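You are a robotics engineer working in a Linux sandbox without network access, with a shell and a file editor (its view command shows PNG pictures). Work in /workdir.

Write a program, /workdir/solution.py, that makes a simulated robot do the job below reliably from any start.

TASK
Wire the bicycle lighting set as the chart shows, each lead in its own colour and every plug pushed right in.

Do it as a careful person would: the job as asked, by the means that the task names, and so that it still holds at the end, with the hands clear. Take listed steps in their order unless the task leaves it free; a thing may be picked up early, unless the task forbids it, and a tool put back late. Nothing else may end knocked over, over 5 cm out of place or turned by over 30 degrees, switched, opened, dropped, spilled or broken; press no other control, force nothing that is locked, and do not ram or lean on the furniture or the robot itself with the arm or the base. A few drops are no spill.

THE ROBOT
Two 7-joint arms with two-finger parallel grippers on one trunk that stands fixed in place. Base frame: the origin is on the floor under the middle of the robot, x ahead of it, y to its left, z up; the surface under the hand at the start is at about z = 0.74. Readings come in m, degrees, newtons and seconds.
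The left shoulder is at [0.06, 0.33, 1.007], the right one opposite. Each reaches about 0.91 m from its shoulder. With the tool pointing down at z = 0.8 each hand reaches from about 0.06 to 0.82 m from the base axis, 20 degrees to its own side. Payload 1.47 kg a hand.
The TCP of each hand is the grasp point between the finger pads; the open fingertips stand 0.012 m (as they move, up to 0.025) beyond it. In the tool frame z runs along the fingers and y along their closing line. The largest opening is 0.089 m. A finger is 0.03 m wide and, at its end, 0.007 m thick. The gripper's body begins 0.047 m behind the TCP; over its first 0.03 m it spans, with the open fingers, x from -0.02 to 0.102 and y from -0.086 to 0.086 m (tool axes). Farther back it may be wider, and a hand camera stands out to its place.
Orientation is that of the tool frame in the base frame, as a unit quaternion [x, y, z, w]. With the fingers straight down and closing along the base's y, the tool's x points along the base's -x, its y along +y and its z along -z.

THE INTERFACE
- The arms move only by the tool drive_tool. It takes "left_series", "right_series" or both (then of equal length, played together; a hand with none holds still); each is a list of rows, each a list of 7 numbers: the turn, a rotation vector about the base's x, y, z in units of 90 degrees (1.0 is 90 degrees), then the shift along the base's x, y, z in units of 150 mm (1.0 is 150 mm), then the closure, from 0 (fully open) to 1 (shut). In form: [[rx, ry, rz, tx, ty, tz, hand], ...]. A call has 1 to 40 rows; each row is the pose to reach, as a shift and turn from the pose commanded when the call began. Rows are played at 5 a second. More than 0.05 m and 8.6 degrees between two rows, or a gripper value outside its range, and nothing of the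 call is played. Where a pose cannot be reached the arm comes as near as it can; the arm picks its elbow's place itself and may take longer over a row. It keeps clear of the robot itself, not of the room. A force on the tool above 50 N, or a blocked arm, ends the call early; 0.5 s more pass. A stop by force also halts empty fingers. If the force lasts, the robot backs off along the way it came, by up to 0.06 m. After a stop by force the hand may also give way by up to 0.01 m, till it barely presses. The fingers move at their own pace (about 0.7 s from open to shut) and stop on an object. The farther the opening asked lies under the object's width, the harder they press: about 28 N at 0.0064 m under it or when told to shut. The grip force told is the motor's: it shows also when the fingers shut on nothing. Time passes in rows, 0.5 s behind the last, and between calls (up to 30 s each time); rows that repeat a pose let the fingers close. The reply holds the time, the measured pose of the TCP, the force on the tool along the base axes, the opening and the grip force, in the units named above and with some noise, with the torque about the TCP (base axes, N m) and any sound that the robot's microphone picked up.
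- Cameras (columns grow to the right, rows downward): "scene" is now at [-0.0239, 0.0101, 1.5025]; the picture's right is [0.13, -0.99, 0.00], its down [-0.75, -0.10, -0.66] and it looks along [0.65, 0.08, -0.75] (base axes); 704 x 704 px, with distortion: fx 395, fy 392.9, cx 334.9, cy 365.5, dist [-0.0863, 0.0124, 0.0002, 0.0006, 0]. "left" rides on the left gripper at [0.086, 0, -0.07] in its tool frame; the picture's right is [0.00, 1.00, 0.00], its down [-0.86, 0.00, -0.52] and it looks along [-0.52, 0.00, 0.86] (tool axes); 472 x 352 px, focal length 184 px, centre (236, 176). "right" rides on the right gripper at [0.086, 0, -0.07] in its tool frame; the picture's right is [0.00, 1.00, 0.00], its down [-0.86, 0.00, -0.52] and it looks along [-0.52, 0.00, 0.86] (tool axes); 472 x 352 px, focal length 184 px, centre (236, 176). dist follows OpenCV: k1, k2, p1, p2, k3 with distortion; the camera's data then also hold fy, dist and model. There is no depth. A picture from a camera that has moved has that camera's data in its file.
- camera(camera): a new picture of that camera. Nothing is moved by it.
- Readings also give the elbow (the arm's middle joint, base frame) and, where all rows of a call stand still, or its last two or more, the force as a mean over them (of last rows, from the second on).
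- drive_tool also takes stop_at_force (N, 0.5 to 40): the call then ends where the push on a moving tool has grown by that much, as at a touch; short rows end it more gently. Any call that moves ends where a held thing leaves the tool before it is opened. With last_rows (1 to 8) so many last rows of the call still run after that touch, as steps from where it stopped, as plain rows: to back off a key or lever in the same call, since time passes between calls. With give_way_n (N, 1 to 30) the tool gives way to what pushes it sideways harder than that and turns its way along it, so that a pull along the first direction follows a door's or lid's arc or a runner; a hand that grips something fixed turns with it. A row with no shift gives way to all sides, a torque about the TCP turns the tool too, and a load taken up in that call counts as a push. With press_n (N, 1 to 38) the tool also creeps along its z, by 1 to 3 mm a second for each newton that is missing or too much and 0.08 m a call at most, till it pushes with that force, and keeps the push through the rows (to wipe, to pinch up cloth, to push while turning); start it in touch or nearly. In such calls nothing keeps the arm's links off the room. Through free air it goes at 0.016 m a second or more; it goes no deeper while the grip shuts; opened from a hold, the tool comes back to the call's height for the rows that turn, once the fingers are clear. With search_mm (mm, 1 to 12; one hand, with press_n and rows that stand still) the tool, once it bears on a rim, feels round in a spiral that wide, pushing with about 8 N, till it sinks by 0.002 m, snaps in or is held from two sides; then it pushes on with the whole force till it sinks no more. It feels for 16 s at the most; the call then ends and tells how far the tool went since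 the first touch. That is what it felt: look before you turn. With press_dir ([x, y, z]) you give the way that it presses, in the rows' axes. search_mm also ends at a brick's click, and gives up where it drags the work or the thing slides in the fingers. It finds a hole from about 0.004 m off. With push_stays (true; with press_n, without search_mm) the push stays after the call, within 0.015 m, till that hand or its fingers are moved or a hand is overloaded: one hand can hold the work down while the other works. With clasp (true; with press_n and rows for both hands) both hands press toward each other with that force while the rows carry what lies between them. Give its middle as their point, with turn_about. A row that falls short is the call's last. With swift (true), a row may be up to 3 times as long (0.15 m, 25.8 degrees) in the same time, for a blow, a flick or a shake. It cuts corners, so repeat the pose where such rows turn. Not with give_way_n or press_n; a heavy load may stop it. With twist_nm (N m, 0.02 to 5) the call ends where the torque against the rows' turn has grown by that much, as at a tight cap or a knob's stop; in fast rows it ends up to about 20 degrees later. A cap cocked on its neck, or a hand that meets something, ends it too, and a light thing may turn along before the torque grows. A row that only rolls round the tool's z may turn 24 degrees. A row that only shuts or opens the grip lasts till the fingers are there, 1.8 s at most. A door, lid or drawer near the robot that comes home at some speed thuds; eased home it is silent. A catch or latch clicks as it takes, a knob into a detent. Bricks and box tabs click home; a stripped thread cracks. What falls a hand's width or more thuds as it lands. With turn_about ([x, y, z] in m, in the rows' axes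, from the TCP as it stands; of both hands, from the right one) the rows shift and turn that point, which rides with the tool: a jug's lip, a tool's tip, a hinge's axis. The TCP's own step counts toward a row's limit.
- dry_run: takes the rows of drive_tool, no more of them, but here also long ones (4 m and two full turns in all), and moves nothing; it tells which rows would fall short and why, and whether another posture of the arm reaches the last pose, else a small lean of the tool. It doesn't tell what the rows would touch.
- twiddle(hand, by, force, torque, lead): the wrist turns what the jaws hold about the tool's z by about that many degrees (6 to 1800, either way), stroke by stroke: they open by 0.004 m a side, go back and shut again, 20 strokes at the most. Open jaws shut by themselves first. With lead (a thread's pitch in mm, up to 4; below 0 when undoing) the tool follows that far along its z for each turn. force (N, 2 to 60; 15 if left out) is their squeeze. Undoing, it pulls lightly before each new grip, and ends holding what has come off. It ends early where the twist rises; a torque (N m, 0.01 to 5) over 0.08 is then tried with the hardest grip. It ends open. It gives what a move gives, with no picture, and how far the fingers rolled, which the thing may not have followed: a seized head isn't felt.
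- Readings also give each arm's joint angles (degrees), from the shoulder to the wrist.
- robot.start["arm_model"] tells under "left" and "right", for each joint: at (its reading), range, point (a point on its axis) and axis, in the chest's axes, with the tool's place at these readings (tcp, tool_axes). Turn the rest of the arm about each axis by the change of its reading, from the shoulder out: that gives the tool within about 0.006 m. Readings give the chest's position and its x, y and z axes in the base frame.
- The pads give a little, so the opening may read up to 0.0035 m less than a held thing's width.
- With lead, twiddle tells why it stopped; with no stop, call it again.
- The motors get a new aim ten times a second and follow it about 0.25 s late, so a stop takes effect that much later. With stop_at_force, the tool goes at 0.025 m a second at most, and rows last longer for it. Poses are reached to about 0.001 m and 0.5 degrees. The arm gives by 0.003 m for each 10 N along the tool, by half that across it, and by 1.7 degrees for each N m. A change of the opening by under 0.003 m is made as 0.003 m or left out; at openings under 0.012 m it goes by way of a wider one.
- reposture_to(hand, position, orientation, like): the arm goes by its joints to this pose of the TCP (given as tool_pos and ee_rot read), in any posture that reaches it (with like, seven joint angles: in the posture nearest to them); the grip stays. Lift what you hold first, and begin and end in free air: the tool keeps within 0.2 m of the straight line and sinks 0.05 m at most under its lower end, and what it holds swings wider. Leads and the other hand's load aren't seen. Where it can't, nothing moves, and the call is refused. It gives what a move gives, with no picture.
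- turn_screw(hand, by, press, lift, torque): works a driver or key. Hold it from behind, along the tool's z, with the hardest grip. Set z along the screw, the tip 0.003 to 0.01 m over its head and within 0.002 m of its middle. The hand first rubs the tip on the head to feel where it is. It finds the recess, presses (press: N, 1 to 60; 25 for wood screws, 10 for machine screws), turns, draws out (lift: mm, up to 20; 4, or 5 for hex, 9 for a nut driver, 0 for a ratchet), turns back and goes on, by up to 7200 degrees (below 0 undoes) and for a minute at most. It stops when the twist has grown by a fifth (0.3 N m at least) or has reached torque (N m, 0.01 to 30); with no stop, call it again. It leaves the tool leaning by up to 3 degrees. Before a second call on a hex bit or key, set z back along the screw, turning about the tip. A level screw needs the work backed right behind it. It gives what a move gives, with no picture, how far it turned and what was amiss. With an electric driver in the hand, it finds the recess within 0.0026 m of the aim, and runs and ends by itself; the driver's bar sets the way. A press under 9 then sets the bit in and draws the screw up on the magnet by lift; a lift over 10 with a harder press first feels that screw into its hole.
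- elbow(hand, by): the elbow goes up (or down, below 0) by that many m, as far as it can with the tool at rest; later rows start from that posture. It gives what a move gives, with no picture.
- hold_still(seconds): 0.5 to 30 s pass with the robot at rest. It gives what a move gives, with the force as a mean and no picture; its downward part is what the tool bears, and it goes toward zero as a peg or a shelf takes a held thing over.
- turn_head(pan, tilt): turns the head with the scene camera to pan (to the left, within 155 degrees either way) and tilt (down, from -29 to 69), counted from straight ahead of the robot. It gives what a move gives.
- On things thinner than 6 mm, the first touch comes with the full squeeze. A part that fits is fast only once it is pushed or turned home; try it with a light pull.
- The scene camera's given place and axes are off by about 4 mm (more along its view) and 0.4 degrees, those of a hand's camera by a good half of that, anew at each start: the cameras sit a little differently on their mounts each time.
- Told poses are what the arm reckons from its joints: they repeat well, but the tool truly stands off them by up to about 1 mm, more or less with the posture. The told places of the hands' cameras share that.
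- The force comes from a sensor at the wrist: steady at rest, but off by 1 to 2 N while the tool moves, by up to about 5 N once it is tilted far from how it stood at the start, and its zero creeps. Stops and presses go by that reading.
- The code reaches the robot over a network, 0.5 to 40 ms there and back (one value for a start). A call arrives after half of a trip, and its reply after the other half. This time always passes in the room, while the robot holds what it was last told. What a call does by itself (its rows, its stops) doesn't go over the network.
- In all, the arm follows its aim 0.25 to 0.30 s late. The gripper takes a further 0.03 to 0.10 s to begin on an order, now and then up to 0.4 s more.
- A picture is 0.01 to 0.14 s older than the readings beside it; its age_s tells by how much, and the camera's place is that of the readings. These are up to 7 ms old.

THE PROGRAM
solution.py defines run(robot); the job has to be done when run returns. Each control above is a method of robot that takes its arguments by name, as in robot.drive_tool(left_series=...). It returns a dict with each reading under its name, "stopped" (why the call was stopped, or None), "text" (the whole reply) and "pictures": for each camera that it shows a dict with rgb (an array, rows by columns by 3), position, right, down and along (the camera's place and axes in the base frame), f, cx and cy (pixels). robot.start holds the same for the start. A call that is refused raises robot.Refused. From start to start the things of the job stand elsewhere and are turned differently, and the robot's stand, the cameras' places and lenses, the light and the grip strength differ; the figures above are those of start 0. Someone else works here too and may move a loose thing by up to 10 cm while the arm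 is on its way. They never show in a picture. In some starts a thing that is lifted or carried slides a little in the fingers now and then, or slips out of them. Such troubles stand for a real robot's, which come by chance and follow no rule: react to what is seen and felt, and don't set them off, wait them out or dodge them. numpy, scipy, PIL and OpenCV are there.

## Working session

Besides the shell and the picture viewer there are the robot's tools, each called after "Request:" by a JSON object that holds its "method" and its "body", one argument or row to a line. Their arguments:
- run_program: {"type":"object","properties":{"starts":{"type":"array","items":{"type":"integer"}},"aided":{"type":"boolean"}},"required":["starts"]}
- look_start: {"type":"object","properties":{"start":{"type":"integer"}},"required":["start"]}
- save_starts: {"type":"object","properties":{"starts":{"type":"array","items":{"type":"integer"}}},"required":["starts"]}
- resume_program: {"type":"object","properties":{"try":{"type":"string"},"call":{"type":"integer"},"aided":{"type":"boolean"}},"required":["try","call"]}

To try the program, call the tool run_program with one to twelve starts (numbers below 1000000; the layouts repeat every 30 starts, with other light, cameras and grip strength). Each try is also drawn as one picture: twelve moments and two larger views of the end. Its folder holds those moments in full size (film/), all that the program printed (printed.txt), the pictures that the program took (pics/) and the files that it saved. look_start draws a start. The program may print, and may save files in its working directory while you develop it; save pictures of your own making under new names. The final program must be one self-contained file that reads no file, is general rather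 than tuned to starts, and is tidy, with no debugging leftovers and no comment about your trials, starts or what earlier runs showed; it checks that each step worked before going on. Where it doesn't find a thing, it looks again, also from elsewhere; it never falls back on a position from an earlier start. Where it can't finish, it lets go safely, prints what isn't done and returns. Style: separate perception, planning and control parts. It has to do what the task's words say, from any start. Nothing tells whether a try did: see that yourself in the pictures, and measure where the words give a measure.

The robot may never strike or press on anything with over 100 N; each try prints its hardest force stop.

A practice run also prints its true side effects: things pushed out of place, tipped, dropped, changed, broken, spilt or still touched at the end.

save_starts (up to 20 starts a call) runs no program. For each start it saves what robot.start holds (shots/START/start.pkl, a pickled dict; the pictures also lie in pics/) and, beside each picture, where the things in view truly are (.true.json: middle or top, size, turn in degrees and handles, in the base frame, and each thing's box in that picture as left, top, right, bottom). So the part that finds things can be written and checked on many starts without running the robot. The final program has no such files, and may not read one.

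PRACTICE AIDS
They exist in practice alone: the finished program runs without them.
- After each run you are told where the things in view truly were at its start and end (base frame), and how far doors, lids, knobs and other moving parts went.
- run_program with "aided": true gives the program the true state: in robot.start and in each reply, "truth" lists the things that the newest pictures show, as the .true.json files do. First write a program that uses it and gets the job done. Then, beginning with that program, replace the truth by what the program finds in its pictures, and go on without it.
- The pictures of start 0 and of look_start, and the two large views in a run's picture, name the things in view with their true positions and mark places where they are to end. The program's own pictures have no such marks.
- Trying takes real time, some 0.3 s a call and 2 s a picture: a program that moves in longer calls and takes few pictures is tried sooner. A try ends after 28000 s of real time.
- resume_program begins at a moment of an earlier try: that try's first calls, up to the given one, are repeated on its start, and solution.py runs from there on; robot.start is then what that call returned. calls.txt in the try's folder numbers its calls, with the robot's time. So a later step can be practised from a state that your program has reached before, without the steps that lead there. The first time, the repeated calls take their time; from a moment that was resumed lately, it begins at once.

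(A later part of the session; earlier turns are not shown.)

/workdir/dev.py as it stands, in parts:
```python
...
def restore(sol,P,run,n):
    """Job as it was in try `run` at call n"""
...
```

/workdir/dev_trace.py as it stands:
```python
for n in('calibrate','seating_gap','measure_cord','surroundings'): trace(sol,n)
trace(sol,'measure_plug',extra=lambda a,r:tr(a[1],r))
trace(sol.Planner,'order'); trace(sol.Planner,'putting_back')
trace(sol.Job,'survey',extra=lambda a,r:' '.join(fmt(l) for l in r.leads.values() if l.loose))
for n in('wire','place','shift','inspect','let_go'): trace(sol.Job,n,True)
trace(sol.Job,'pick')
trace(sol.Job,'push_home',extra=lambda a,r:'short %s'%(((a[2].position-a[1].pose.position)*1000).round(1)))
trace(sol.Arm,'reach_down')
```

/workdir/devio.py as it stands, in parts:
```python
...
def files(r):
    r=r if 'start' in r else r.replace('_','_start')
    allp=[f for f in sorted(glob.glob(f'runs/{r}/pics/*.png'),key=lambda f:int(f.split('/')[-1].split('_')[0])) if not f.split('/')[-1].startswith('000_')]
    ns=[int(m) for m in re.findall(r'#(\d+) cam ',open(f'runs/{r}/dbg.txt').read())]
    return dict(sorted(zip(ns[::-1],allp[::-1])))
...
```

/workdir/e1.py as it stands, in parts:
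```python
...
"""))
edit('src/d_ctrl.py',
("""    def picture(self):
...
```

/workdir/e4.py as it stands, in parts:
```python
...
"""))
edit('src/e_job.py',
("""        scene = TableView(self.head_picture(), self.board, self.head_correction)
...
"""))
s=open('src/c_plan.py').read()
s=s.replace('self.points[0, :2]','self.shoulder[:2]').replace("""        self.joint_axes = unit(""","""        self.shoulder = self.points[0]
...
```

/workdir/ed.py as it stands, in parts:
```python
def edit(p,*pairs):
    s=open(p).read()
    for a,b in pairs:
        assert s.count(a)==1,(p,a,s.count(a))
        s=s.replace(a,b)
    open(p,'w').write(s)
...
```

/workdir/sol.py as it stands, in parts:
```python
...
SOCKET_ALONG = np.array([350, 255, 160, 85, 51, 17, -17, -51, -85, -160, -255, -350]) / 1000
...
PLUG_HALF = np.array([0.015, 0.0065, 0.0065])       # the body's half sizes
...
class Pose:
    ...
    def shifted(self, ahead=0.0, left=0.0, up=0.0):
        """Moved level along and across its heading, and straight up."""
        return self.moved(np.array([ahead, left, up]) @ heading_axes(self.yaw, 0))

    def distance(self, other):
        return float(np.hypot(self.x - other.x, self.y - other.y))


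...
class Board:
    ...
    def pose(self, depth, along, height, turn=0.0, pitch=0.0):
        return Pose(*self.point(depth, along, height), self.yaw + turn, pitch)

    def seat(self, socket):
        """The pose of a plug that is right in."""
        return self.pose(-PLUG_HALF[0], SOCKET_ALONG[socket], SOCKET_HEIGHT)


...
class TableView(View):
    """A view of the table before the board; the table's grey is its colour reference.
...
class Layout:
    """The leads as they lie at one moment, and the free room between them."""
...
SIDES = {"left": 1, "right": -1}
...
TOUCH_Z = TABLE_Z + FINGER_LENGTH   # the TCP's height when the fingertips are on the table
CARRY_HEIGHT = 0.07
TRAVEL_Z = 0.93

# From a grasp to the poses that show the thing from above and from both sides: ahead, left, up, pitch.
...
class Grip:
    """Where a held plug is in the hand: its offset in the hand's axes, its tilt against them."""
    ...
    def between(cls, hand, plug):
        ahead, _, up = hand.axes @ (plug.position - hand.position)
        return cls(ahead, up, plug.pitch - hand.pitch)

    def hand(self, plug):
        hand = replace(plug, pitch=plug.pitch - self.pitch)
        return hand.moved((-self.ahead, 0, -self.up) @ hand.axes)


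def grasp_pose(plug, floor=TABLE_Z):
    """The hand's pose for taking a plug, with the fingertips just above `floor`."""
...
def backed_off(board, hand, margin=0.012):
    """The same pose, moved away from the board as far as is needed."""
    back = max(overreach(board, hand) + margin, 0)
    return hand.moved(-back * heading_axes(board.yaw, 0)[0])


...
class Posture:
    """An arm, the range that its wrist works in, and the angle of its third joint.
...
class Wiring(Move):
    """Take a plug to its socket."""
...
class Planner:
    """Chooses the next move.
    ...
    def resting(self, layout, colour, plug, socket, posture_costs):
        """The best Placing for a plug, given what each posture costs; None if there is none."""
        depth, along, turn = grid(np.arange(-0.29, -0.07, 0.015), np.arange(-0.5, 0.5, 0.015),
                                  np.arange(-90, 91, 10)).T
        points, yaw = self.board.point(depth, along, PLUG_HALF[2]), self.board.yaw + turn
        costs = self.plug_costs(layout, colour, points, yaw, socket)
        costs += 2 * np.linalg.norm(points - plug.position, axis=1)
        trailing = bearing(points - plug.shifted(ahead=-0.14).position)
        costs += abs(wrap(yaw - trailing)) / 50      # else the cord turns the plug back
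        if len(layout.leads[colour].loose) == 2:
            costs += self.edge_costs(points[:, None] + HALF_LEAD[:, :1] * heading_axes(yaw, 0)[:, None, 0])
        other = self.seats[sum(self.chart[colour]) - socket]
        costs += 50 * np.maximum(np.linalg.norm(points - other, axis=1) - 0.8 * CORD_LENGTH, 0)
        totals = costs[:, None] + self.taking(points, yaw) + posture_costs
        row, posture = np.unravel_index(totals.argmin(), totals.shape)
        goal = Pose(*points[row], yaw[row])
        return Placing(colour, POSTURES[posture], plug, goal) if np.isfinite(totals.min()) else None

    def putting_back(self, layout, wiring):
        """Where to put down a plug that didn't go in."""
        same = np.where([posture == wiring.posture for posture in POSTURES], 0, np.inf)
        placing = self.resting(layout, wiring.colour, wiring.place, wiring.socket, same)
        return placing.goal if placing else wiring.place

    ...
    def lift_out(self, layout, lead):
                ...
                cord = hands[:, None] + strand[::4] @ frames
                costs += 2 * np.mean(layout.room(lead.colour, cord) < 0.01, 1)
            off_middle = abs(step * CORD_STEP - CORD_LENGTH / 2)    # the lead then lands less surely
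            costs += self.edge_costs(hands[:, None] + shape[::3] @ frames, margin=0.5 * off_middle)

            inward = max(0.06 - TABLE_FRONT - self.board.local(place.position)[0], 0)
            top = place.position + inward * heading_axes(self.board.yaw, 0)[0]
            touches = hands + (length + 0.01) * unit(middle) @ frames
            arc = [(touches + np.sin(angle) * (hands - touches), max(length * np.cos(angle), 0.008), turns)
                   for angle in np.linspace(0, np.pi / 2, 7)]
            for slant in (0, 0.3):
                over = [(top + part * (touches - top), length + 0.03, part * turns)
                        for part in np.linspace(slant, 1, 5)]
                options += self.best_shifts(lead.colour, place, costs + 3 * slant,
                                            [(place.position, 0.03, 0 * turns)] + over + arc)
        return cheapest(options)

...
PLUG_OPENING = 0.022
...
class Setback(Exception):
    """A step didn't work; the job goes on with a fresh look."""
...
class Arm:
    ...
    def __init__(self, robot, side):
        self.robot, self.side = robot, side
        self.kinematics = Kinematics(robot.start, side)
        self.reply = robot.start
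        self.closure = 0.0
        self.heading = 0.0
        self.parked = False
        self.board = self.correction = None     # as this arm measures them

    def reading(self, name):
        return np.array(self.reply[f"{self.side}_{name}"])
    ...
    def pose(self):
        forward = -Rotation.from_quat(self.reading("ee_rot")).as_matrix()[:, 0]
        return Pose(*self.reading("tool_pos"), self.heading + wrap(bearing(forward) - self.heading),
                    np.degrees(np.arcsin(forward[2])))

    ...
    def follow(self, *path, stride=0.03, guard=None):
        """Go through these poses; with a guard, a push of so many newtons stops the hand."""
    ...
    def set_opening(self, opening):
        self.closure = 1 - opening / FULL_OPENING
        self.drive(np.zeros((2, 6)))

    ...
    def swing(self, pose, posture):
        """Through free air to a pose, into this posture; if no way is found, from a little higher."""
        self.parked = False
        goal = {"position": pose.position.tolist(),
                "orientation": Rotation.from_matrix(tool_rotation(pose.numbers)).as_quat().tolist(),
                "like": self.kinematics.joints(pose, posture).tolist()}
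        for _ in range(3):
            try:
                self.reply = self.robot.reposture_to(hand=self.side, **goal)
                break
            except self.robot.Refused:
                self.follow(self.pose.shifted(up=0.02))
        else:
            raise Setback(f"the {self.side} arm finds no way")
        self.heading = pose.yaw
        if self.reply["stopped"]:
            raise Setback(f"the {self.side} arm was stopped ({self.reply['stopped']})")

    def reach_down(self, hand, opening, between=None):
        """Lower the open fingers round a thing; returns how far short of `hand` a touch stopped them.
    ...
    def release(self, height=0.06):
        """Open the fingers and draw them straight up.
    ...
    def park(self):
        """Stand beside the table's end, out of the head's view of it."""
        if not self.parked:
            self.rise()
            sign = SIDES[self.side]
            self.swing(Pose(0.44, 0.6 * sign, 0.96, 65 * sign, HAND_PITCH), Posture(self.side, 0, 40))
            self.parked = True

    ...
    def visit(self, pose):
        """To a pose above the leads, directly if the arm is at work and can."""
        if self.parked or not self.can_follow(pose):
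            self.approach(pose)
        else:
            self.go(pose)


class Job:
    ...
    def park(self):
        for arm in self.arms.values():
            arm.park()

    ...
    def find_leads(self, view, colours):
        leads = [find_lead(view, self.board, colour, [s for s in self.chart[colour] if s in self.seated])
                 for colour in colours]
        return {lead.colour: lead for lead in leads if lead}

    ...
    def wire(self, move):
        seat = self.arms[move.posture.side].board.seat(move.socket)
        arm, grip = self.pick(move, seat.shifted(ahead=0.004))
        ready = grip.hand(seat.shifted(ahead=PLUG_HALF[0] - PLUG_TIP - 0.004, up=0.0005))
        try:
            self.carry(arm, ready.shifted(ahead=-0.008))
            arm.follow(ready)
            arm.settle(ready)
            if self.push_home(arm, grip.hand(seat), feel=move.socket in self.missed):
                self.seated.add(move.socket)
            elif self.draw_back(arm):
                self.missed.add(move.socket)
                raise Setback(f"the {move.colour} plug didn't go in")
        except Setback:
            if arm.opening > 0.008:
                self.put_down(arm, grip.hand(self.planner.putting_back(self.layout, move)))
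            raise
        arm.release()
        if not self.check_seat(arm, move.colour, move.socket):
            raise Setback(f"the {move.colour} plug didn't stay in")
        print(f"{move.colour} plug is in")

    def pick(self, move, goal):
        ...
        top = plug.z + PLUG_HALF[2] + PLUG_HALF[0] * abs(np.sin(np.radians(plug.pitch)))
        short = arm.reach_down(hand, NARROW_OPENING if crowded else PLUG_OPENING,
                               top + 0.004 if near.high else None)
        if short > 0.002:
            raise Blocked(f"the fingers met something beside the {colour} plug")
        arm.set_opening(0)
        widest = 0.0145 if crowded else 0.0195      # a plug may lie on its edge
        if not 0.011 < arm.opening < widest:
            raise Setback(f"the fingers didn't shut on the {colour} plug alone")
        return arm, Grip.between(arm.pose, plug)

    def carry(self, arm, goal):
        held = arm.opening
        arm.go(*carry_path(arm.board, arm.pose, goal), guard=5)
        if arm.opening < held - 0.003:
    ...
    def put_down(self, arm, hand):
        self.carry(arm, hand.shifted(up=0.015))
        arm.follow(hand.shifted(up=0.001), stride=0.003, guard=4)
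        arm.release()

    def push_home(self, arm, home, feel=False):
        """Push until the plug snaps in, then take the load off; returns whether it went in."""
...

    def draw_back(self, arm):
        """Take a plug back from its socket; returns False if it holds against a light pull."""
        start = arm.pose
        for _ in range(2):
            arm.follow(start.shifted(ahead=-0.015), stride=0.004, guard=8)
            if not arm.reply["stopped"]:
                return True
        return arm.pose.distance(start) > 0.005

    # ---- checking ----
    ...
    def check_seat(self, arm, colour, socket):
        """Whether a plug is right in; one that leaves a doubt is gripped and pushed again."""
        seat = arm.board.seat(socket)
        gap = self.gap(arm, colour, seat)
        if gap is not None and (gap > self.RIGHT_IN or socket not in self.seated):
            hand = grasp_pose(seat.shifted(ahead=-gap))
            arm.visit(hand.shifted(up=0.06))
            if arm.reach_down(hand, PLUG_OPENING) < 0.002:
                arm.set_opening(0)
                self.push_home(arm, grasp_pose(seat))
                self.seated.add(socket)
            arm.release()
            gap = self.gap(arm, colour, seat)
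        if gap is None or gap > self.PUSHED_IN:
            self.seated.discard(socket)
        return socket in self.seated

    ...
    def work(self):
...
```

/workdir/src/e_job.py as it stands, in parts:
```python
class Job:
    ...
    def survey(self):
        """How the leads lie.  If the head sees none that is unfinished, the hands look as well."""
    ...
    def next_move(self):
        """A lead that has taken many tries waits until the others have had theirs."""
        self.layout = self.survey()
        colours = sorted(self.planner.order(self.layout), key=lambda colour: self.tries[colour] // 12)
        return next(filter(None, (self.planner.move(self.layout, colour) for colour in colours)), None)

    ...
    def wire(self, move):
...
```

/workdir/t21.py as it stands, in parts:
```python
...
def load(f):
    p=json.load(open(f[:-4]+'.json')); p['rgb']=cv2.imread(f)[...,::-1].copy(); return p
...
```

View /workdir/v/a.png

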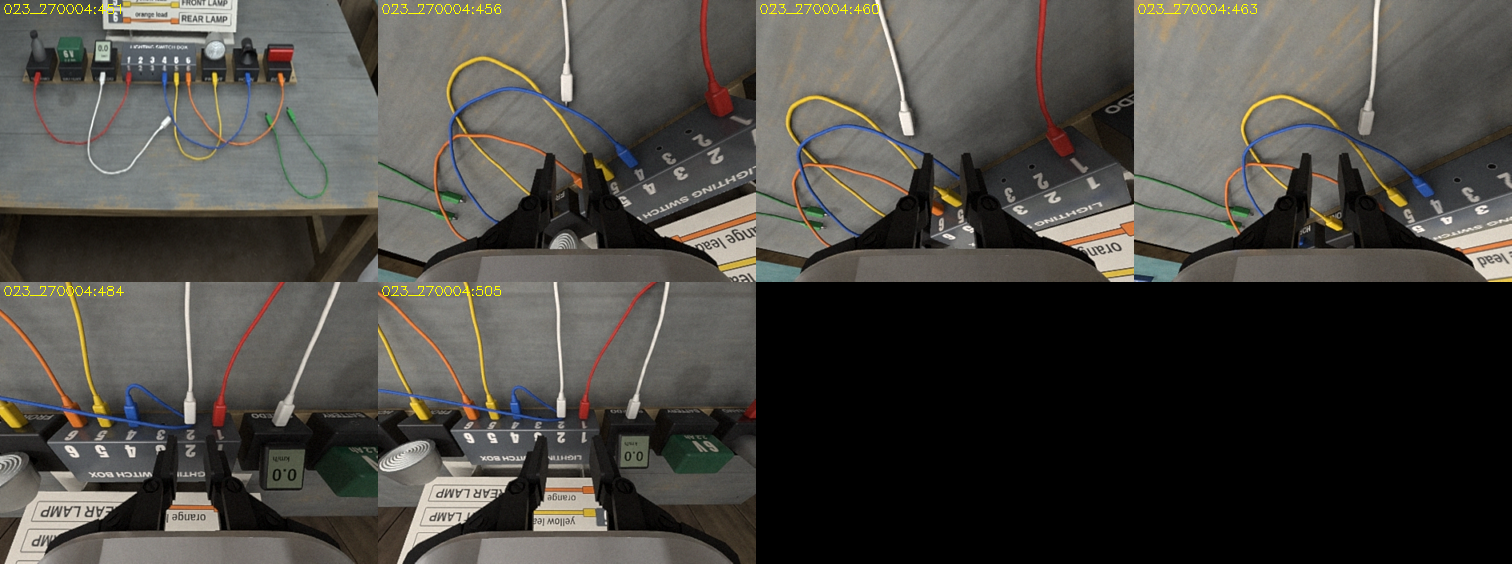

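```bash
cd /workdir; cp -r src src_023; grep -n -B12 -A32 "push_home.*False" runs/023_start255009/dbg.txt | cut -c1-200 | head -60
```

```text
434-  #337 t632 drive l  p [515.7, 313.9, 767.9] F [0.1, -0.1, 0.5] w 12.9 J [-15, 19, 18, 132, -79]  
435-pick [, Wiring(white, left0/20, (520.8,318.5,746.5 y76.2 p0.0), 2), (647.6,111.8,780.0 y0.1 p0.0)] -> [left, Grip(3.9,-21.9,p-6.0)] 
436-  #338 t647 drive l {'stop_': 5} p [614.7, 111.7, 801.7] F [-0.1, 0.3, 0.4] w 12.9 J [-6, 37, 32, 102, -139]  
437-  #339 t648 drive l  p [624.5, 112.4, 801.9] F [0.2, 0.2, 0.2] w 12.9 J [-5, 38, 31, 99, -139]  
438-  #340 t650 drive l  p [623.3, 111.5, 801.9] F [0.0, 0.2, 0.1] w 12.9 J [-5, 38, 32, 100, -139]  
439-  #341 t652 drive l {'press': 10} p [634.3, 110.7, 801.3] F [-10.2, 1.3, 2.9] w 12.9 J [-4, 40, 31, 96, -140]  
440-  #342 t654 drive l {'press': 20} p [635.5, 110.5, 801.5] F [-20.3, 4.1, 8.1] w 12.9 J [-4, 41, 31, 95, -140]  
441-  #343 t657 drive l {'press': 32} p [638.4, 110.4, 800.5] F [-31.3, 7.0, 11.4] w 13.3 J [-4, 42, 31, 93, -141]  
442-  #344 t659 drive l {'press': 38} p [643.9, 110.3, 798.7] F [-37.4, 8.6, 12.2] w 13.3 J [-3, 44, 31, 90, -142]  
443-  #345 t660 drive l  p [643.4, 110.5, 798.3] F [-10.9, 0.8, 0.0] w 13.3 J [-4, 42, 31, 92, -141]  
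444-  #346 t662 drive l  p [643.3, 110.6, 798.1] F [-4.3, -0.8, -2.5] w 13.3 J [-4, 42, 31, 93, -141]  
445-  #347 t663 drive l  p [643.2, 110.6, 798.1] F [-2.0, -1.7, -3.7] w 13.3 J [-4, 42, 31, 93, -141]  
446:push_home [, left, (637.5,111.8,801.4 y0.1 p6.0)] -> False short [-5.7  1.2  3.3]
447-  #348 t664 drive l {'stop_': 8} p [643.1, 110.7, 798.1] F [0.5, -0.5, -0.2] w 12.9 J [-4, 42, 31, 93, -141]  stopped in row 3 (left hand): the force on the tool changed by as much as was asked; t
448-  #349 t665 drive l {'stop_': 8} p [643.1, 110.8, 798.1] F [0.8, -0.4, 0.5] w 12.9 J [-4, 42, 31, 93, -141]  stopped in row 3 (left hand): the force on the tool changed by as much as was asked; th
449-  #350 t666 drive l  p [643.0, 110.8, 798.0] F [0.3, 0.1, 0.6] w 22.0 J [-4, 42, 31, 93, -141]  
450-  #351 t669 drive l {'stop_': 4} p [642.8, 111.1, 858.4] F [0.2, 0.2, 0.1] w 22.0 J [-5, 37, 34, 91, -143]  
451-  #352 t671 hold_ r  p [441.3, -598.8, 959.6] F [-0.1, 0.0, 0.6] w 22.0 J [-74, -5, 39, 124, -150]  
452-  #353 cam left
453-seating_gap [V353, white, (643.6,111.8,780.0 y0.1 p0.0)] -> 0.0045 
454-  #354 dry []
455-  #355 t672 drive l  p [632.7, 110.8, 861.7] F [0.2, 0.1, 0.2] w 22.0 J [-6, 34, 34, 95, -142]  
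456-  #356 t673 drive l  p [633.2, 112.4, 853.0] F [0.3, 0.0, 0.3] w 22.0 J [-6, 35, 34, 96, -142]  
457-  #357 t674 drive l  p [633.3, 111.6, 822.8] F [0.3, 0.1, 0.3] w 22.0 J [-6, 38, 32, 97, -141]  
458-  #358 t675 drive l  p [632.9, 111.7, 823.1] F [0.4, 0.3, 0.1] w 22.0 J [-6, 38, 32, 97, -141]  
459-  #359 t677 drive l {'stop_': 3.5} p [633.3, 112.0, 801.4] F [0.2, 0.2, 0.3] w 22.0 J [-5, 40, 31, 97, -140]  
460-reach_down [left, (633.0,111.8,801.2 y0.1 p6.0), 0.022] -> 0.000237 
461-  #360 t678 drive l  p [633.0, 110.8, 801.6] F [0.3, -2.3, 0.5] w 13.3 J [-5, 40, 31, 97, -140]  
462-  #361 t680 drive l {'press': 10} p [633.3, 110.6, 801.8] F [-9.8, 0.4, 5.0] w 13.3 J [-4, 40, 31, 96, -140]  
463-  #362 t683 drive l {'press': 20} p [637.5, 110.8, 801.8] F [-17.9, 2.5, 8.7] w 13.3 J [-4, 41, 31, 94, -140] snap 
464-  #363 t685 drive l {'press': 20} p [638.2, 110.6, 802.2] F [-20.8, 3.4, 9.9] w 13.3 J [-4, 41, 31, 94, -141]  
465-  #364 t686 drive l  p [637.9, 110.7, 802.0] F [-7.0, -0.5, 3.9] w 13.3 J [-4, 41, 31, 95, -140]  
466-  #365 t687 drive l  p [637.8, 110.7, 801.9] F [-2.3, -1.7, 2.2] w 13.3 J [-4, 41, 31, 95, -140]  
467-  #366 t688 drive l  p [637.7, 110.8, 801.8] F [-0.4, -2.4, 1.6] w 13.3 J [-4, 41, 31, 95, -140]  
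468-push_home [, left, (637.5,111.8,801.2 y0.1 p6.0)] -> True short [-0.2  1.  -0.6]
469-  #367 t690 drive l  p [637.2, 112.0, 801.5] F [0.3, 0.1, 0.3] w 22.0 J [-4, 40, 31, 96, -140]  
470-  #368 t693 drive l {'stop_': 4} p [637.5, 110.6, 861.5] F [0.3, 0.0, 0.3] w 22.0 J [-6, 35, 34, 93, -143]  
471-  #369 t694 hold_ r  p [441.3, -598.8, 959.6] F [-0.3, 0.0, 0.7] w 22.0 J [-74, -5, 39, 124, -150]  
472-  #370 cam left
473-seating_gap [V370, white, (643.6,111.8,780.0 y0.1 p0.0)] -> 0.00025 
474->>> white plug is in
475-  #371 t696 drive l  p [572.0, 110.9, 930.0] F [0.5, 0.3, 0.1] w 22.0 J [-12, 19, 40, 105, -144]  
476-  #372 t699 repos l {'like': [-75, -7, 40, 123, 5, 63, -153]} p [441.0, 599.6, 959.7] F [0.3, 0.2, 0.2] w 22.0 J [-71, -5, 36, 124, -150]  
477-  #373 cam scene
478-survey [] ->  red[[(551.0,-48.6,746.5 y22.8 p0.0), (519.7,-36.2,746.5 y6.2 p0.0)] [None, None] -- n72] green[[(573.8,-350.6,746.5 y-6.2 p0.0), (568.4,-415.8,746.5 y-7.5 p0.0)] [None, None] -- n72]
```

```bash
cd /workdir; cat > e6.py <<'EOF'
from ed import *
edit('src/c_plan.py',
("CARRY_HEIGHT = 0.07\n", "CARRY_HEIGHT = 0.07\nLET_GO_HEIGHT = 0.04                # a twisted loop that is let go lower down may spring up onto a finger\n"),
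("""            arc = [(touches + np.sin(angle) * (hands - touches), max(length * np.cos(angle), 0.008), turns)
                   for angle in np.linspace(0, np.pi / 2, 7)]
""","""            arc = [(touches + np.sin(angle) * (hands - touches), length * np.cos(angle), turns)
                   for angle in np.linspace(0, np.arccos(LET_GO_HEIGHT / length), 7)]
"""),
("""        if len(layout.leads[colour].loose) == 2:
""","""        if colour not in layout.leads or len(layout.leads[colour].loose) == 2:
"""),
)
edit('src/d_ctrl.py',
("""        self.parked = False
        self.board = self.correction = None     # as this arm measures them
""","""        self.parked = False
        self.posture = None
        self.board = self.correction = None     # as this arm measures them
"""),
("""        self.heading = pose.yaw
        if self.reply""","""        self.heading, self.posture = pose.yaw, posture
        if self.reply"""),
)
edit('src/e_job.py',
("""            raise Setback(f"the fingers didn't shut on the {colour} plug alone")
        return arm, Grip.between(arm.pose, plug)
""","""            raise Setback(f"the fingers didn't shut on the {colour} plug alone")
        grip = Grip.between(arm.pose, plug)
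        # Lifted straight up, the pin would take along a cord that passes over it.
        arm.follow(backed_off(arm.board, arm.pose.shifted(ahead=-0.018, up=0.003), margin=0.002), guard=5)
        return arm, grip
"""),
("""            elif self.draw_back(arm):
""","""            elif self.draw_back(arm, 8):
"""),
("""    def draw_back(self, arm):
        \"\"\"Take a plug back from its socket; returns False if it holds against a light pull.\"\"\"
        start = arm.pose
        for _ in range(2):
            arm.follow(start.shifted(ahead=-0.015), stride=0.004, guard=8)
            if not arm.reply["stopped"]:
                return True
        return arm.pose.distance(start) > 0.005
""","""    def draw_back(self, arm, pull):
        \"\"\"Take a plug back from its socket; returns False if it holds against this pull.\"\"\"
        start = arm.pose
        for _ in range(2):
            arm.follow(start.shifted(ahead=-0.02), stride=0.004, guard=pull)
            if not arm.reply["stopped"]:
                return True
        return arm.pose.distance(start) > 0.005

    def unplug(self, arm, grip, colour, socket):
        \"\"\"Pull out a plug that won't go home, and put it down to be taken afresh.\"\"\"
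        if not self.draw_back(arm, 40):
            raise Setback(f"the {colour} plug is stuck")
        before = arm.board.pose(-0.12, SOCKET_ALONG[socket], PLUG_HALF[2])
        goal = self.planner.putting_back(self.layout, Wiring(colour, arm.posture, before, socket))
        self.put_down(arm, grip.hand(goal))
"""),
("""        \"\"\"Whether a plug is right in; one that leaves a doubt is gripped and pushed again.\"\"\"
""","""        \"\"\"Whether a plug is right in.

        One that leaves a doubt is gripped and pushed again.  If it stands out and even then hasn't
        snapped in, something is in its way, and it is pulled out.
        \"\"\"
"""),
("""            hand = grasp_pose(seat.shifted(ahead=-gap))
            arm.visit(hand.shifted(up=0.06))
            if arm.reach_down(hand, PLUG_OPENING) < 0.002:
                arm.set_opening(0)
                self.push_home(arm, grasp_pose(seat))
                self.seated.add(socket)
            arm.release()
""","""            plug = seat.shifted(ahead=-gap)
            arm.visit(grasp_pose(plug).shifted(up=0.06))
            if arm.reach_down(grasp_pose(plug), PLUG_OPENING) < 0.002:
                arm.set_opening(0)
                grip = Grip.between(arm.pose, plug)
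                if self.push_home(arm, grip.hand(seat)) or gap <= self.RIGHT_IN:
                    self.seated.add(socket)
                elif socket not in self.seated:
                    self.unplug(arm, grip, colour, socket)
                    return False
            arm.release()
"""),
)
EOF
PYTHONPATH=. python e6.py; sh build.sh; awk 'length>110' sol.py; python -c "import sol"
```

```text
(no output)
```

```bash
cd /workdir; sed -i 's/start.shifted(ahead=-0.02), stride=0.004, guard=pull/start.shifted(ahead=-0.02), stride=0.002, guard=pull/' src/e_job.py; sh build.sh; cat solution.py; grep -n "^ *451\|^ *450\|^ *482\|^ *483" runs/023_start270004/calls.txt | cut -c1-150
cat > solution.py <<'EOF'
import sys; sys.path.insert(0,'/workdir')
import dev
def main(sol,P,out):
    J=dev.restore(sol,P,'023_270004',450)
    J.planner=sol.Planner({k:a.kinematics for k,a in J.arms.items()},J.board,J.chart)
    for a in J.arms.values(): a.parked=True; a.heading=65*sol.SIDES[a.side]
    out('seated',J.seated)
    m=J.next_move(); J.wire(m); J.survey()
def run(robot): dev.run(robot,main=main)
EOF
```

```text
import sys; sys.path.insert(0,'/workdir')
import dev
def main(sol,P,out):
    J=dev.restore(sol,P,'023_240029',172); a=J.arms['right']; a.closure=1; a.heading=-136.7
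    def shot():
        P.camera(camera='right'); P.camera(camera='scene')
    a.follow(a.pose.shifted(up=0.05),stride=0.02,guard=4); shot()
    a.set_opening(0.022); shot()
    for k in range(2):
        a.follow(a.pose.shifted(up=0.05),stride=0.02,guard=4); shot()
def run(robot): dev.run(robot,main=main)
450:450 937.7 s reposture_to
451:451 937.7 s camera
482:482 991.0 s drive_tool
483:483 992.3 s hold_still
```

Request:
{"method": "resume_program", "body": {
  "try": "023_start270004",
  "call": 450
}}

```text
start 270004: the program ran to its end; ended at 997 s after 35 calls; force stops 0; side effects: none; picture: runs/029_start270004/film.png
truly, at the start (base frame, m): red lead middle [0.526, 0.076, 0.744]; red plug middle [0.626, 0.155, 0.746], turned -66.0 degrees; red plug middle [0.654, 0.095, 0.746], turned -69.0 degrees; green lead middle [0.485, -0.321, 0.743]; green plug middle [0.595, -0.257, 0.746], turned -75.0 degrees; green plug middle [0.613, -0.32, 0.746], turned -75.0 degrees; white lead middle [0.403, 0.367, 0.742]; white plug middle [0.519, 0.42, 0.746], turned -81.0 degrees; white plug middle [0.53, 0.355, 0.746], turned -81.0 degrees; yellow lead middle [0.542, 0.009, 0.744]; yellow plug middle [0.665, -0.03, 0.746], turned -123.0 degrees; yellow plug middle [0.629, -0.085, 0.746], turned -123.0 degrees; blue lead middle [0.499, 0.274, 0.743]; blue plug middle [0.62, 0.316, 0.746], turned -85.0 degrees; blue plug middle [0.625, 0.251, 0.746], turned -85.0 degrees; orange lead middle [0.474, -0.175, 0.743]
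truly, at the end (base frame, m): red lead middle [0.587, 0.268, 0.757]; red plug middle [0.695, 0.4, 0.78], turned -89.0 degrees; red plug middle [0.695, 0.135, 0.78], turned -90.0 degrees; green lead middle [0.485, -0.321, 0.743]; green plug middle [0.595, -0.257, 0.746], turned -75.0 degrees; green plug middle [0.613, -0.32, 0.746], turned -75.0 degrees; white lead middle [0.573, 0.159, 0.759]; white plug middle [0.695, 0.21, 0.78], turned -90.0 degrees; white plug middle [0.695, 0.101, 0.78], turned -90.0 degrees; yellow lead middle [0.573, -0.058, 0.757]; yellow plug middle [0.695, -0.001, 0.78], turned -90.0 degrees; yellow plug middle [0.695, -0.11, 0.78], turned -90.0 degrees; blue lead middle [0.582, -0.088, 0.761]; blue plug middle [0.695, 0.033, 0.78], turned -90.0 degrees; blue plug middle [0.695, -0.205, 0.78], turned -90.0 degrees; orange lead middle [0.587, -0.168, 0.759]
0 setbacks; [] ['#482 white plug is in'] calls 485 real 68 sim 996.8
```

```bash
cd /workdir; cat > solution.py <<'EOF'
import sys; sys.path.insert(0,'/workdir')
import dev
def main(sol,P,out):
    J=dev.restore(sol,P,'023_270004',482)
    J.seated.discard(4)
    J.planner=sol.Planner({k:a.kinematics for k,a in J.arms.items()},J.board,J.chart)
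    J.arms['right'].parked=True; J.arms['right'].heading=-65
    a=J.arms['left']; a.posture=sol.Posture('left',0,72)
    import pickle,cv2,devio
    L=pickle.load(open('/workdir/runs/023_start270004/log.pkl','rb'))
    p=dict([x for x in L['pics'] if x[0]==451][0][2]); p['rgb']=cv2.imread('/workdir/'+devio.files('023_270004')[451].replace('/workdir/',''))[...,::-1].copy()
    scene=sol.TableView(p,J.board,J.head_correction); J.layout=sol.Layout(scene,J.board,J.find_leads(scene,J.chart))
    out('seated',J.seated)
    out('check',J.check_seat(a,'white',4))
    J.work(); J.park(); out('seated',J.seated)
def run(robot): dev.run(robot,main=main)
EOF
cat devio.py | head -20
```

```text
import glob,pickle,re,cv2,numpy as np
def files(r):
    r=r if 'start' in r else r.replace('_','_start')
    allp=[f for f in sorted(glob.glob(f'runs/{r}/pics/*.png'),key=lambda f:int(f.split('/')[-1].split('_')[0])) if not f.split('/')[-1].startswith('000_')]
    ns=[int(m) for m in re.findall(r'#(\d+) cam ',open(f'runs/{r}/dbg.txt').read())]
    return dict(sorted(zip(ns[::-1],allp[::-1])))
class Run:
    def __init__(s,r):
        s.f=files(r); s.dir='runs/'+(r if 'start' in r else r.replace('_','_start')); s.L=pickle.load(open(s.dir+'/log.pkl','rb')); s.P={p[0]:p for p in s.L['pics']}
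    def view(s,n):
        import sol
        _,c,p,r,T=s.P[n]; b,cor=s.L['cal'][c]; v=sol.TableView(dict(p,rgb=cv2.imread(s.f[n])[...,::-1].copy()),sol.Board(*b),cor,[np.array([.06,.33*k,1.007]) for k in(1,-1)] if c=='scene' else ()); v.board=sol.Board(*b); v.truth=T; v.read=r; v.side=c; v.n=n
        return v
```

Request:
{"method": "resume_program", "body": {
  "try": "023_start270004",
  "call": 482
}}

```text
start 270004: the program ran to its end; ended at 991 s after 0 calls; force stops 0; side effects: none; picture: runs/030_start270004/film.png
truly, at the start (base frame, m): red lead middle [0.526, 0.076, 0.744]; red plug middle [0.626, 0.155, 0.746], turned -66.0 degrees; red plug middle [0.654, 0.095, 0.746], turned -69.0 degrees; green lead middle [0.485, -0.321, 0.743]; green plug middle [0.595, -0.257, 0.746], turned -75.0 degrees; green plug middle [0.613, -0.32, 0.746], turned -75.0 degrees; white lead middle [0.403, 0.367, 0.742]; white plug middle [0.519, 0.42, 0.746], turned -81.0 degrees; white plug middle [0.53, 0.355, 0.746], turned -81.0 degrees; yellow lead middle [0.542, 0.009, 0.744]; yellow plug middle [0.665, -0.03, 0.746], turned -123.0 degrees; yellow plug middle [0.629, -0.085, 0.746], turned -123.0 degrees; blue lead middle [0.499, 0.274, 0.743]; blue plug middle [0.62, 0.316, 0.746], turned -85.0 degrees; blue plug middle [0.625, 0.251, 0.746], turned -85.0 degrees; orange lead middle [0.474, -0.175, 0.743]
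truly, at the end (base frame, m): red lead middle [0.587, 0.268, 0.757]; red plug middle [0.695, 0.4, 0.78], turned -89.0 degrees; red plug middle [0.695, 0.135, 0.78], turned -90.0 degrees; green lead middle [0.485, -0.321, 0.743]; green plug middle [0.595, -0.257, 0.746], turned -75.0 degrees; green plug middle [0.613, -0.32, 0.746], turned -75.0 degrees; white lead middle [0.571, 0.159, 0.758]; white plug middle [0.695, 0.21, 0.78], turned -90.0 degrees; white plug middle [0.691, 0.101, 0.779], turned -90.0 degrees; yellow lead middle [0.573, -0.058, 0.757]; yellow plug middle [0.695, -0.001, 0.78], turned -90.0 degrees; yellow plug middle [0.695, -0.11, 0.78], turned -90.0 degrees; blue lead middle [0.681, -0.023, 0.784]; blue plug middle [0.695, 0.033, 0.78], turned -91.0 degrees; blue plug middle [0.694, -0.204, 0.78], turned -93.0 degrees; orange lead middle [0.587, -0.168, 0.76]
e "solution.py", line 11, in main
    p=dict([x for x in L['pics'] if x[0]==451][0][2]); p['rgb']=cv2.imread('/workdir/'+devio.files('023_270004')[451].replace('/workdir/',''))[...,::-1].copy()
                                                                                       ~~~~~~~~~~~^^^^^^^^^^^^^^
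  File "/workdir/devio.py", line 5, in files
    ns=[int(m) for m in re.findall(r'#(\d+) cam ',open(f'runs/{r}/dbg.txt').read())]
                                                  ~~~~^^^^^^^^^^^^^^^^^^^^^
FileNotFoundError: [Errno 2] No such file or directory: 'runs/023_start270004/dbg.txt'

0 setbacks; [] [] calls 482 real 2 sim 991.0
```

```bash
cd /workdir; f=$(python -c "import devio;print(devio.files('023_270004')[451])"); echo $f; sed -i "s#'/workdir/'+devio.files('023_270004')\[451\].replace('/workdir/','')#'/workdir/$f'#" solution.py; grep imread solution.py
```

```text
runs/023_start270004/pics/492_scene.png
    p=dict([x for x in L['pics'] if x[0]==451][0][2]); p['rgb']=cv2.imread('/workdir/runs/023_start270004/pics/492_scene.png')[...,::-1].copy()
```

Request:
{"method": "resume_program", "body": {
  "try": "023_start270004",
  "call": 482
}}

```text
start 270004: the program ran to its end; ended at 1461 s after 264 calls; force stops 0; side effects: none; picture: runs/031_start270004/film.png
truly, at the start (base frame, m): red lead middle [0.526, 0.076, 0.744]; red plug middle [0.626, 0.155, 0.746], turned -66.0 degrees; red plug middle [0.654, 0.095, 0.746], turned -69.0 degrees; green lead middle [0.485, -0.321, 0.743]; green plug middle [0.595, -0.257, 0.746], turned -75.0 degrees; green plug middle [0.613, -0.32, 0.746], turned -75.0 degrees; white lead middle [0.403, 0.367, 0.742]; white plug middle [0.519, 0.42, 0.746], turned -81.0 degrees; white plug middle [0.53, 0.355, 0.746], turned -81.0 degrees; yellow lead middle [0.542, 0.009, 0.744]; yellow plug middle [0.665, -0.03, 0.746], turned -123.0 degrees; yellow plug middle [0.629, -0.085, 0.746], turned -123.0 degrees; blue lead middle [0.499, 0.274, 0.743]; blue plug middle [0.62, 0.316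, 0.746], turned -85.0 degrees; blue plug middle [0.625, 0.251, 0.746], turned -85.0 degrees; orange lead middle [0.474, -0.175, 0.743]
truly, at the end (base frame, m): red lead middle [0.587, 0.268, 0.757]; red plug middle [0.695, 0.4, 0.78], turned -89.0 degrees; red plug middle [0.695, 0.135, 0.78], turned -90.0 degrees; green lead middle [0.582, 0.187, 0.761]; green plug middle [0.695, 0.305, 0.78], turned -90.0 degrees; green plug middle [0.694, 0.066, 0.779], turned -88.0 degrees; white lead middle [0.573, 0.159, 0.757]; white plug middle [0.695, 0.21, 0.78], turned -90.0 degrees; white plug middle [0.695, 0.101, 0.78], turned -90.0 degrees; yellow lead middle [0.573, -0.058, 0.757]; yellow plug middle [0.695, -0.001, 0.78], turned -90.0 degrees; yellow plug middle [0.695, -0.11, 0.78], turned -90.0 degrees; blue lead middle [0.642, -0.031, 0.797]; blue plug middle [0.694, 0.033, 0.779], turned -91.0 degrees; blue plug middle [0.694, -0.204, 0.78], turned -93.0 degrees; orange lead middle [0.587, -0.168, 0.76]
0 setbacks; [] ['#693 green plug is in'] calls 746 real 542 sim 1460.9
```

```bash
cd /workdir; sed -n 1,110p runs/031_start270004/dbg.txt | cut -c1-200; python lg.py 031_270004 0 9999 g
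```

```text
seated {0, 2, 3, 6, 7, 8, 9, 10, 11}
  #483 t996 hold_ r  p [439.6, -600.3, 960.0] F [-0.2, -0.2, -0.8] w 22.0 J [-68, -5, 33, 124, -150]  
  #484 cam left
seating_gap [V484, white, (694.1,100.7,780.0 y0.1 p0.0)] -> 0.00425 
  #485 dry []
  #486 t998 drive l  p [684.1, 100.5, 861.7] F [0.3, 0.0, -0.1] w 22.0 J [-14, 55, 56, 76, -135]  
  #487 t999 drive l  p [683.4, 100.3, 852.8] F [0.3, 0.0, 0.2] w 22.0 J [-14, 55, 56, 77, -135]  
  #488 t1000 drive l  p [683.7, 101.0, 823.0] F [0.3, 0.0, 0.1] w 22.0 J [-14, 57, 54, 78, -133]  
  #489 t1001 drive l  p [683.8, 100.9, 823.2] F [0.3, 0.1, 0.1] w 22.0 J [-14, 57, 54, 78, -133]  
  #490 t1003 drive l {'stop_': 3.5} p [683.5, 100.9, 801.5] F [0.1, 0.0, 0.1] w 22.0 J [-14, 59, 53, 79, -133]  
reach_down [left, (683.7,100.7,801.2 y0.1 p6.0), 0.022] -> 0.000337 
  #491 t1004 drive l  p [683.4, 100.9, 801.5] F [0.1, 0.0, 0.1] w 13.3 J [-14, 59, 53, 79, -133]  
  #492 t1006 drive l {'press': 10} p [683.7, 100.8, 801.6] F [-8.2, 2.1, 2.4] w 13.3 J [-13, 59, 53, 78, -133]  
  #493 t1009 drive l {'press': 20} p [684.9, 100.8, 801.7] F [-19.9, 5.8, 6.8] w 13.3 J [-13, 59, 52, 77, -134]  
  #494 t1011 drive l {'press': 32} p [687.1, 100.9, 800.9] F [-31.6, 9.2, 10.0] w 13.3 J [-12, 60, 52, 74, -134]  
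  #495 t1014 drive l {'press': 38} p [691.0, 100.7, 799.5] F [-36.7, 11.0, 9.6] w 13.3 J [-10, 61, 52, 72, -136]  
  #496 t1015 drive l  p [690.5, 100.9, 799.1] F [-10.8, 2.7, 1.1] w 13.3 J [-12, 60, 52, 75, -134]  
  #497 t1016 drive l  p [690.2, 100.8, 799.0] F [-2.4, 0.0, 0.2] w 13.3 J [-12, 60, 52, 76, -134]  
push_home [, left, (687.7,100.7,801.5 y0.1 p6.1)] -> False short [-2.5 -0.1  2.5]
  #498 t1019 drive l {'stop_': 40} p [671.6, 100.9, 801.3] F [0.2, -0.3, -0.1] w 13.0 J [-15, 57, 53, 83, -131]  
putting_back [, , Wiring(white, left0/72, (589.1,100.6,746.5 y0.1 p0.0), 4)] -> (629.5,89.7,746.5 y0.1 p0.0) 
  #499 t1026 drive l {'stop_': 5} p [623.0, 89.7, 782.8] F [0.2, 0.0, -0.3] w 13.0 J [-18, 53, 53, 95, -125]  
  #500 t1028 drive l {'stop_': 4} p [623.1, 89.5, 769.1] F [0.3, -0.2, 0.2] w 13.0 J [-17, 54, 52, 95, -124]  
  #501 t1029 drive l  p [623.1, 89.9, 768.8] F [0.3, -0.3, -0.1] w 22.0 J [-17, 54, 52, 95, -124]  
  #502 t1032 drive l {'stop_': 4} p [623.2, 89.2, 829.4] F [0.2, 0.0, 0.0] w 22.0 J [-19, 48, 56, 94, -127]  
check False
  #503 t1034 drive l  p [622.2, 89.0, 930.2] F [0.2, -0.3, 0.0] w 22.0 J [-22, 42, 64, 89, -132]  
  #504 t1036 repos l {'like': [-75, -7, 40, 123, 5, 63, -153]} p [441.1, 599.6, 960.3] F [0.1, 0.0, 0.1] w 22.0 J [-67, -4, 32, 124, -149]  
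  #505 cam scene
survey [] ->  white[[(694.4,209.8,780.0 y0.1 p0.0), (628.9,90.0,746.5 y-12.0 p0.0)] [2, None] -- n72] green[[(611.9,-317.8,746.5 y12.0 p0.0), (604.8,-254.7,746.5 y-7.2 p0.0)] [None, None] -- n74]
order [, ] -> [white, green] 
wire [, Wiring(white, left0/40, (628.9,90.0,746.5 y-12.0 p0.0), 4)]
  #506 t1040 drive l  p [439.9, 600.7, 960.1] F [0.1, 0.0, 0.0] w 22.0 J [-67, -4, 32, 124, -149]  
  #507 t1042 repos l {'like': [-5, 35, 40, 84, -24, 69, -154]} p [610.9, 79.6, 929.5] F [-0.1, 0.2, 0.2] w 22.0 J [-6, 34, 41, 85, -154]  
  #508 t1044 drive l  p [658.4, 80.1, 853.1] F [0.2, -0.3, 0.1] w 22.0 J [-1, 47, 36, 75, -155]  
  #509 t1046 hold_ r  p [439.4, -600.0, 960.1] F [-0.9, 0.1, -0.7] w 22.0 J [-68, -5, 33, 124, -150]  
  #510 cam left
  #511 dry []
  #512 t1047 drive l  p [646.6, 129.6, 827.9] F [0.3, -0.2, 0.2] w 22.0 J [-10, 39, 36, 95, -155]  
  #513 t1048 hold_ r  p [439.5, -599.9, 960.1] F [-0.2, 0.1, -0.3] w 22.0 J [-68, -5, 33, 124, -150]  
  #514 cam left
  #515 t1050 drive l  p [626.0, 42.1, 827.1] F [0.0, -0.2, 0.1] w 22.0 J [-1, 42, 36, 90, -148]  
  #516 t1051 hold_ r  p [439.5, -600.1, 960.0] F [-0.3, 0.5, -0.6] w 22.0 J [-68, -5, 33, 124, -150]  
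  #517 cam left
measure_plug [[V510, V514, V517], white, (627.5,87.8,746.5 y-13.2 p0.0)] -> (627.8,87.9,746.5 y-13.2 p0.0) 
surroundings [[V510, V514, V517], white, (624.4,88.7,746.5 y-13.2 p0.0), 0.0065] -> Surroundings(False, False, False) 
  #518 t1053 drive l  p [621.7, 89.2, 820.1] F [-0.1, -0.3, 0.2] w 22.0 J [-7, 39, 36, 97, -151]  
  #519 t1054 drive l  p [622.2, 89.2, 789.2] F [-0.1, -0.4, 0.2] w 22.0 J [-5, 42, 34, 97, -148]  
  #520 t1055 drive l  p [622.2, 89.2, 789.4] F [0.1, -0.3, 0.2] w 22.0 J [-5, 42, 34, 97, -148]  
  #521 t1057 drive l {'stop_': 3.5} p [622.3, 89.9, 768.0] F [0.1, -0.2, 0.1] w 22.0 J [-5, 44, 33, 98, -148]  
reach_down [left, (621.9,89.3,767.7 y-13.2 p6.0), 0.022, None] -> 0.000337 
  #522 t1058 drive l  p [622.3, 89.9, 768.1] F [0.0, -0.3, 0.1] w 13.0 J [-5, 44, 33, 98, -148]  
  #523 t1060 drive l {'stop_': 5} p [604.7, 94.2, 770.3] F [0.1, -0.2, 0.0] w 13.0 J [-6, 41, 34, 102, -147]  
pick [, Wiring(white, left0/40, (628.9,90.0,746.5 y-12.0 p0.0), 4), (698.1,100.7,780.0 y0.1 p0.0)] -> [left, Grip(3.5,-22.1,p-6.0)] 
  #524 t1067 drive l {'stop_': 5} p [666.1, 100.3, 802.4] F [0.1, -0.1, 0.0] w 13.0 J [-2, 46, 31, 86, -140]  
  #525 t1068 drive l  p [674.7, 100.9, 802.2] F [-0.1, -0.1, -0.1] w 13.0 J [-2, 47, 31, 83, -141]  
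  #526 t1070 drive l  p [673.2, 100.5, 802.0] F [0.1, -0.2, -0.1] w 13.0 J [-2, 47, 31, 84, -141]  
  #527 t1072 drive l {'press': 10} p [683.5, 101.2, 801.7] F [-9.8, 3.1, 2.4] w 13.0 J [-1, 49, 31, 80, -142]  
  #528 t1074 drive l {'press': 20} p [689.0, 101.2, 801.8] F [-20.7, 6.1, 6.5] w 13.3 J [0, 51, 30, 77, -143] snap 
  #529 t1076 drive l {'press': 20} p [689.0, 101.2, 801.8] F [-20.5, 6.1, 6.5] w 13.3 J [0, 51, 30, 77, -143]  
  #530 t1077 drive l  p [688.7, 101.4, 801.5] F [-2.7, 1.3, -0.3] w 13.3 J [-1, 50, 31, 79, -143]  
  #531 t1079 drive l  p [688.7, 101.4, 801.5] F [-2.7, 1.4, -0.2] w 13.3 J [-1, 50, 31, 79, -143]  
  #532 t1080 drive l  p [688.7, 101.4, 801.5] F [-0.6, 2.2, -2.1] w 13.0 J [-1, 50, 30, 79, -143]  
push_home [, left, (688.3,100.7,801.6 y0.1 p6.0)] -> True short [-0.4 -0.7  0.1]
  #533 t1081 drive l  p [688.6, 100.0, 802.6] F [-0.4, -0.1, 0.4] w 22.0 J [-1, 50, 31, 79, -142]  
  #534 t1084 drive l {'stop_': 4} p [688.6, 101.2, 861.3] F [-0.1, -0.3, -0.1] w 22.0 J [-1, 45, 32, 77, -144]  
  #535 t1086 hold_ r  p [439.5, -600.1, 960.0] F [-0.2, 0.0, -0.9] w 22.0 J [-68, -5, 33, 124, -150]  
  #536 cam left
seating_gap [V536, white, (694.1,100.7,780.0 y0.1 p0.0)] -> 0.00025 
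>>> white plug is in
  #537 t1088 drive l  p [622.8, 101.8, 929.7] F [-0.1, -0.1, 0.2] w 22.0 J [-8, 29, 38, 92, -143]  
  #538 t1090 repos l {'like': [-75, -7, 40, 123, 5, 63, -153]} p [440.7, 599.4, 959.8] F [0.0, -0.2, 0.1] w 22.0 J [-70, -4, 36, 124, -150]  
  #539 cam scene
survey [] ->  green[[(611.1,-318.0,746.5 y13.2 p0.0), (604.8,-254.3,746.5 y-5.8 p0.0)] [None, None] -- n74]
order [, ] -> [green] 
shift [, Shift(green right1/20 (408.3,-345.4,742.0 y111.4 p0.0) end (419.6,-144.8,805.0 y172.2 p0.0))]
  #540 t1098 drive r  p [439.5, -600.1, 960.0] F [-0.3, 0.3, -0.7] w 14.8 J [-68, -5, 33, 124, -150]  
  #541 t1102 repos r {'like': [-15, -26, 20, 148, 10, 56, 66]} p [388.0, -294.4, 930.0] F [-0.5, 0.0, -1.1] w 14.8 J [-14, -27, 19, 148, 66]  
  #542 t1104 drive r  p [387.9, -294.0, 850.1] F [-0.6, 0.2, -0.7] w 14.8 J [-15, -17, 22, 154, 68]  
  #543 t1105 hold_ r  p [388.2, -294.1, 850.2] F [-0.4, 0.4, -1.2] w 14.8 J [-15, -17, 22, 154, 68]  
  #544 cam right
  #545 dry []
  #546 t1107 drive r  p [360.8, -347.0, 824.1] F [-0.5, 0.4, -1.3] w 14.8 J [-18, -16, 12, 159, 52]  
  #547 t1108 hold_ r  p [360.9, -346.9, 824.3] F [-0.7, 0.4, -1.1] w 14.8 J [-18, -16, 12, 159, 52]  
  #548 cam right
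  #549 t1110 drive r  p [445.4, -315.6, 825.7] F [-0.6, -0.1, -0.6] w 14.8 J [-16, 0, 16, 143, 62]  
  #550 t1111 hold_ r  p [445.3, -315.7, 825.7] F [-0.5, -0.3, -0.7] w 14.8 J [-16, 0, 16, 143, 62]  
  #551 cam right
measure_cord [[V544, V548, V551], green, (408.3,-345.4,742.0 y111.4 p0.0)] -> (408.3,-345.4,743.0 y105.4 p0.0) 
surroundings [[V544, V548, V551], green, (408.3,-345.4,743.0 y105.4 p0.0), 0.002] -> Surroundings(False, False, False) 
  #552 t1113 drive r  p [408.2, -344.8, 816.0] F [-0.5, 0.0, -0.9] w 14.8 J [-18, -7, 16, 153, 70]  
  #553 t1114 drive r  p [408.0, -345.9, 785.7] F [-0.5, 0.1, -0.4] w 14.8 J [-18, -1, 16, 154, 71]  
  #554 t1115 drive r  p [408.1, -346.0, 785.9] F [-0.6, 0.0, -1.0] w 14.8 J [-18, -1, 16, 154, 71]  
  #555 t1117 drive r {'stop_': 3.5} p [408.7, -346.1, 765.5] F [-0.6, -0.1, -0.4] w 14.8 J [-18, 3, 15, 154, 73]  stopped in row 8 (right hand): the force on the tool changed by as much as was asked; 
reach_down [right, (408.3,-345.4,764.0 y105.4 p0.0), 0.015, None] -> 0.0015 
  #556 t1118 drive r  p [408.7, -346.1, 765.4] F [-0.4, 0.0, -0.8] w 3.6 J [-18, 3, 15, 154, 73]  
  #557 t1142 drive r {'stop_': 3} p [451.4, -44.2, 1028.1] F [-0.5, 0.3, -0.9] w 3.6 J [2, 1, 34, 106, 63]  
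  #558 t1163 drive r {'stop_': 3} p [419.3, -145.0, 806.0] F [-0.4, 0.0, -0.8] w 3.6 J [-4, 5, 31, 142, 39]  
  #559 t1164 drive r  p [419.3, -145.2, 805.0] F [-0.6, 0.2, -0.4] w 21.6 J [-4, 5, 31, 142, 39]  
  #560 t1169 drive r {'stop_': 4} p [419.5, -144.9, 907.0] F [0.1, 0.1, -1.0] w 21.6 J [-4, -9, 30, 136, 30]  
  #561 t1170 drive r  p [419.0, -145.1, 929.5] F [-0.7, -0.3, -1.2] w 21.6 J [-7, -12, 33, 134, 28]  
  #562 t1175 repos r {'like': [-75, -7, 40, 123, 5, 63, -153]} p [439.5, -601.0, 960.0] F [-0.2, 0.3, -0.6] w 21.6 J [-63, -4, 28, 124, -149]  
  #563 cam scene
survey [] ->  green[[(492.2,28.1,746.5 y81.0 p0.0), (422.2,52.4,746.5 y81.5 p0.0)] [None, None] -- n72]
order [, ] -> [green] 
wire [, Wiring(green, left0/40, (422.2,52.4,746.5 y81.5 p0.0), 1)]
  #564 t1177 drive l  p [440.6, 599.6, 959.6] F [0.0, -0.2, 0.4] w 22.0 J [-70, -4, 36, 124, -150]  
  #565 t1180 repos l {'like': [-9, -6, 40, 130, 4, 55, -70]} p [430.1, 100.6, 929.2] F [0.0, -0.1, 0.3] w 22.0 J [-7, -5, 38, 128, -70]  
  #566 t1181 drive l  p [429.0, 100.8, 853.3] F [0.0, -0.1, 0.3] w 22.0 J [-6, 4, 38, 134, -64]  
  #567 t1182 hold_ r  p [439.9, -600.2, 960.1] F [-0.4, 0.0, -0.5] w 21.6 J [-63, -4, 28, 124, -149]  
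 gap0.00425 False short [-2.5 -0.1  2.5]
S505 W(white, left0/40, (628,90,746 y-12), 4  True short [-0.4 -0.7  0.1] gap0.00025 => white plug is in
S539 S(green right1/20 (408,-345,742 y111) end (419,-144,805 y172) 
S563 W(green, left0/40, (422,52,746 y81), 1  True short [-0.2 -0.5  0.1] gap-0.00025 => green plug is in
S596 P(green, right0/20, (553,63,746 y-55), (584,44,746 y-9) 
S621 P(green, left1/-40, (603,53,746 y-56), (614,59,746 y-29) 
S646 W(green, left0/72, (615,61,746 y-36), 5  True short [-2.2 -0.4  1.1] gap-0.00025 => green plug is in
S646 inspect [] gap-0.00075 gap-0.00025 gap0.00075 gap2.602e-18 gap0.00075 gap0.001 gap0.0005 gap0.00025 gap-0.0005 gap2.602e-18 gap2.602e-18 gap-0.00025
```

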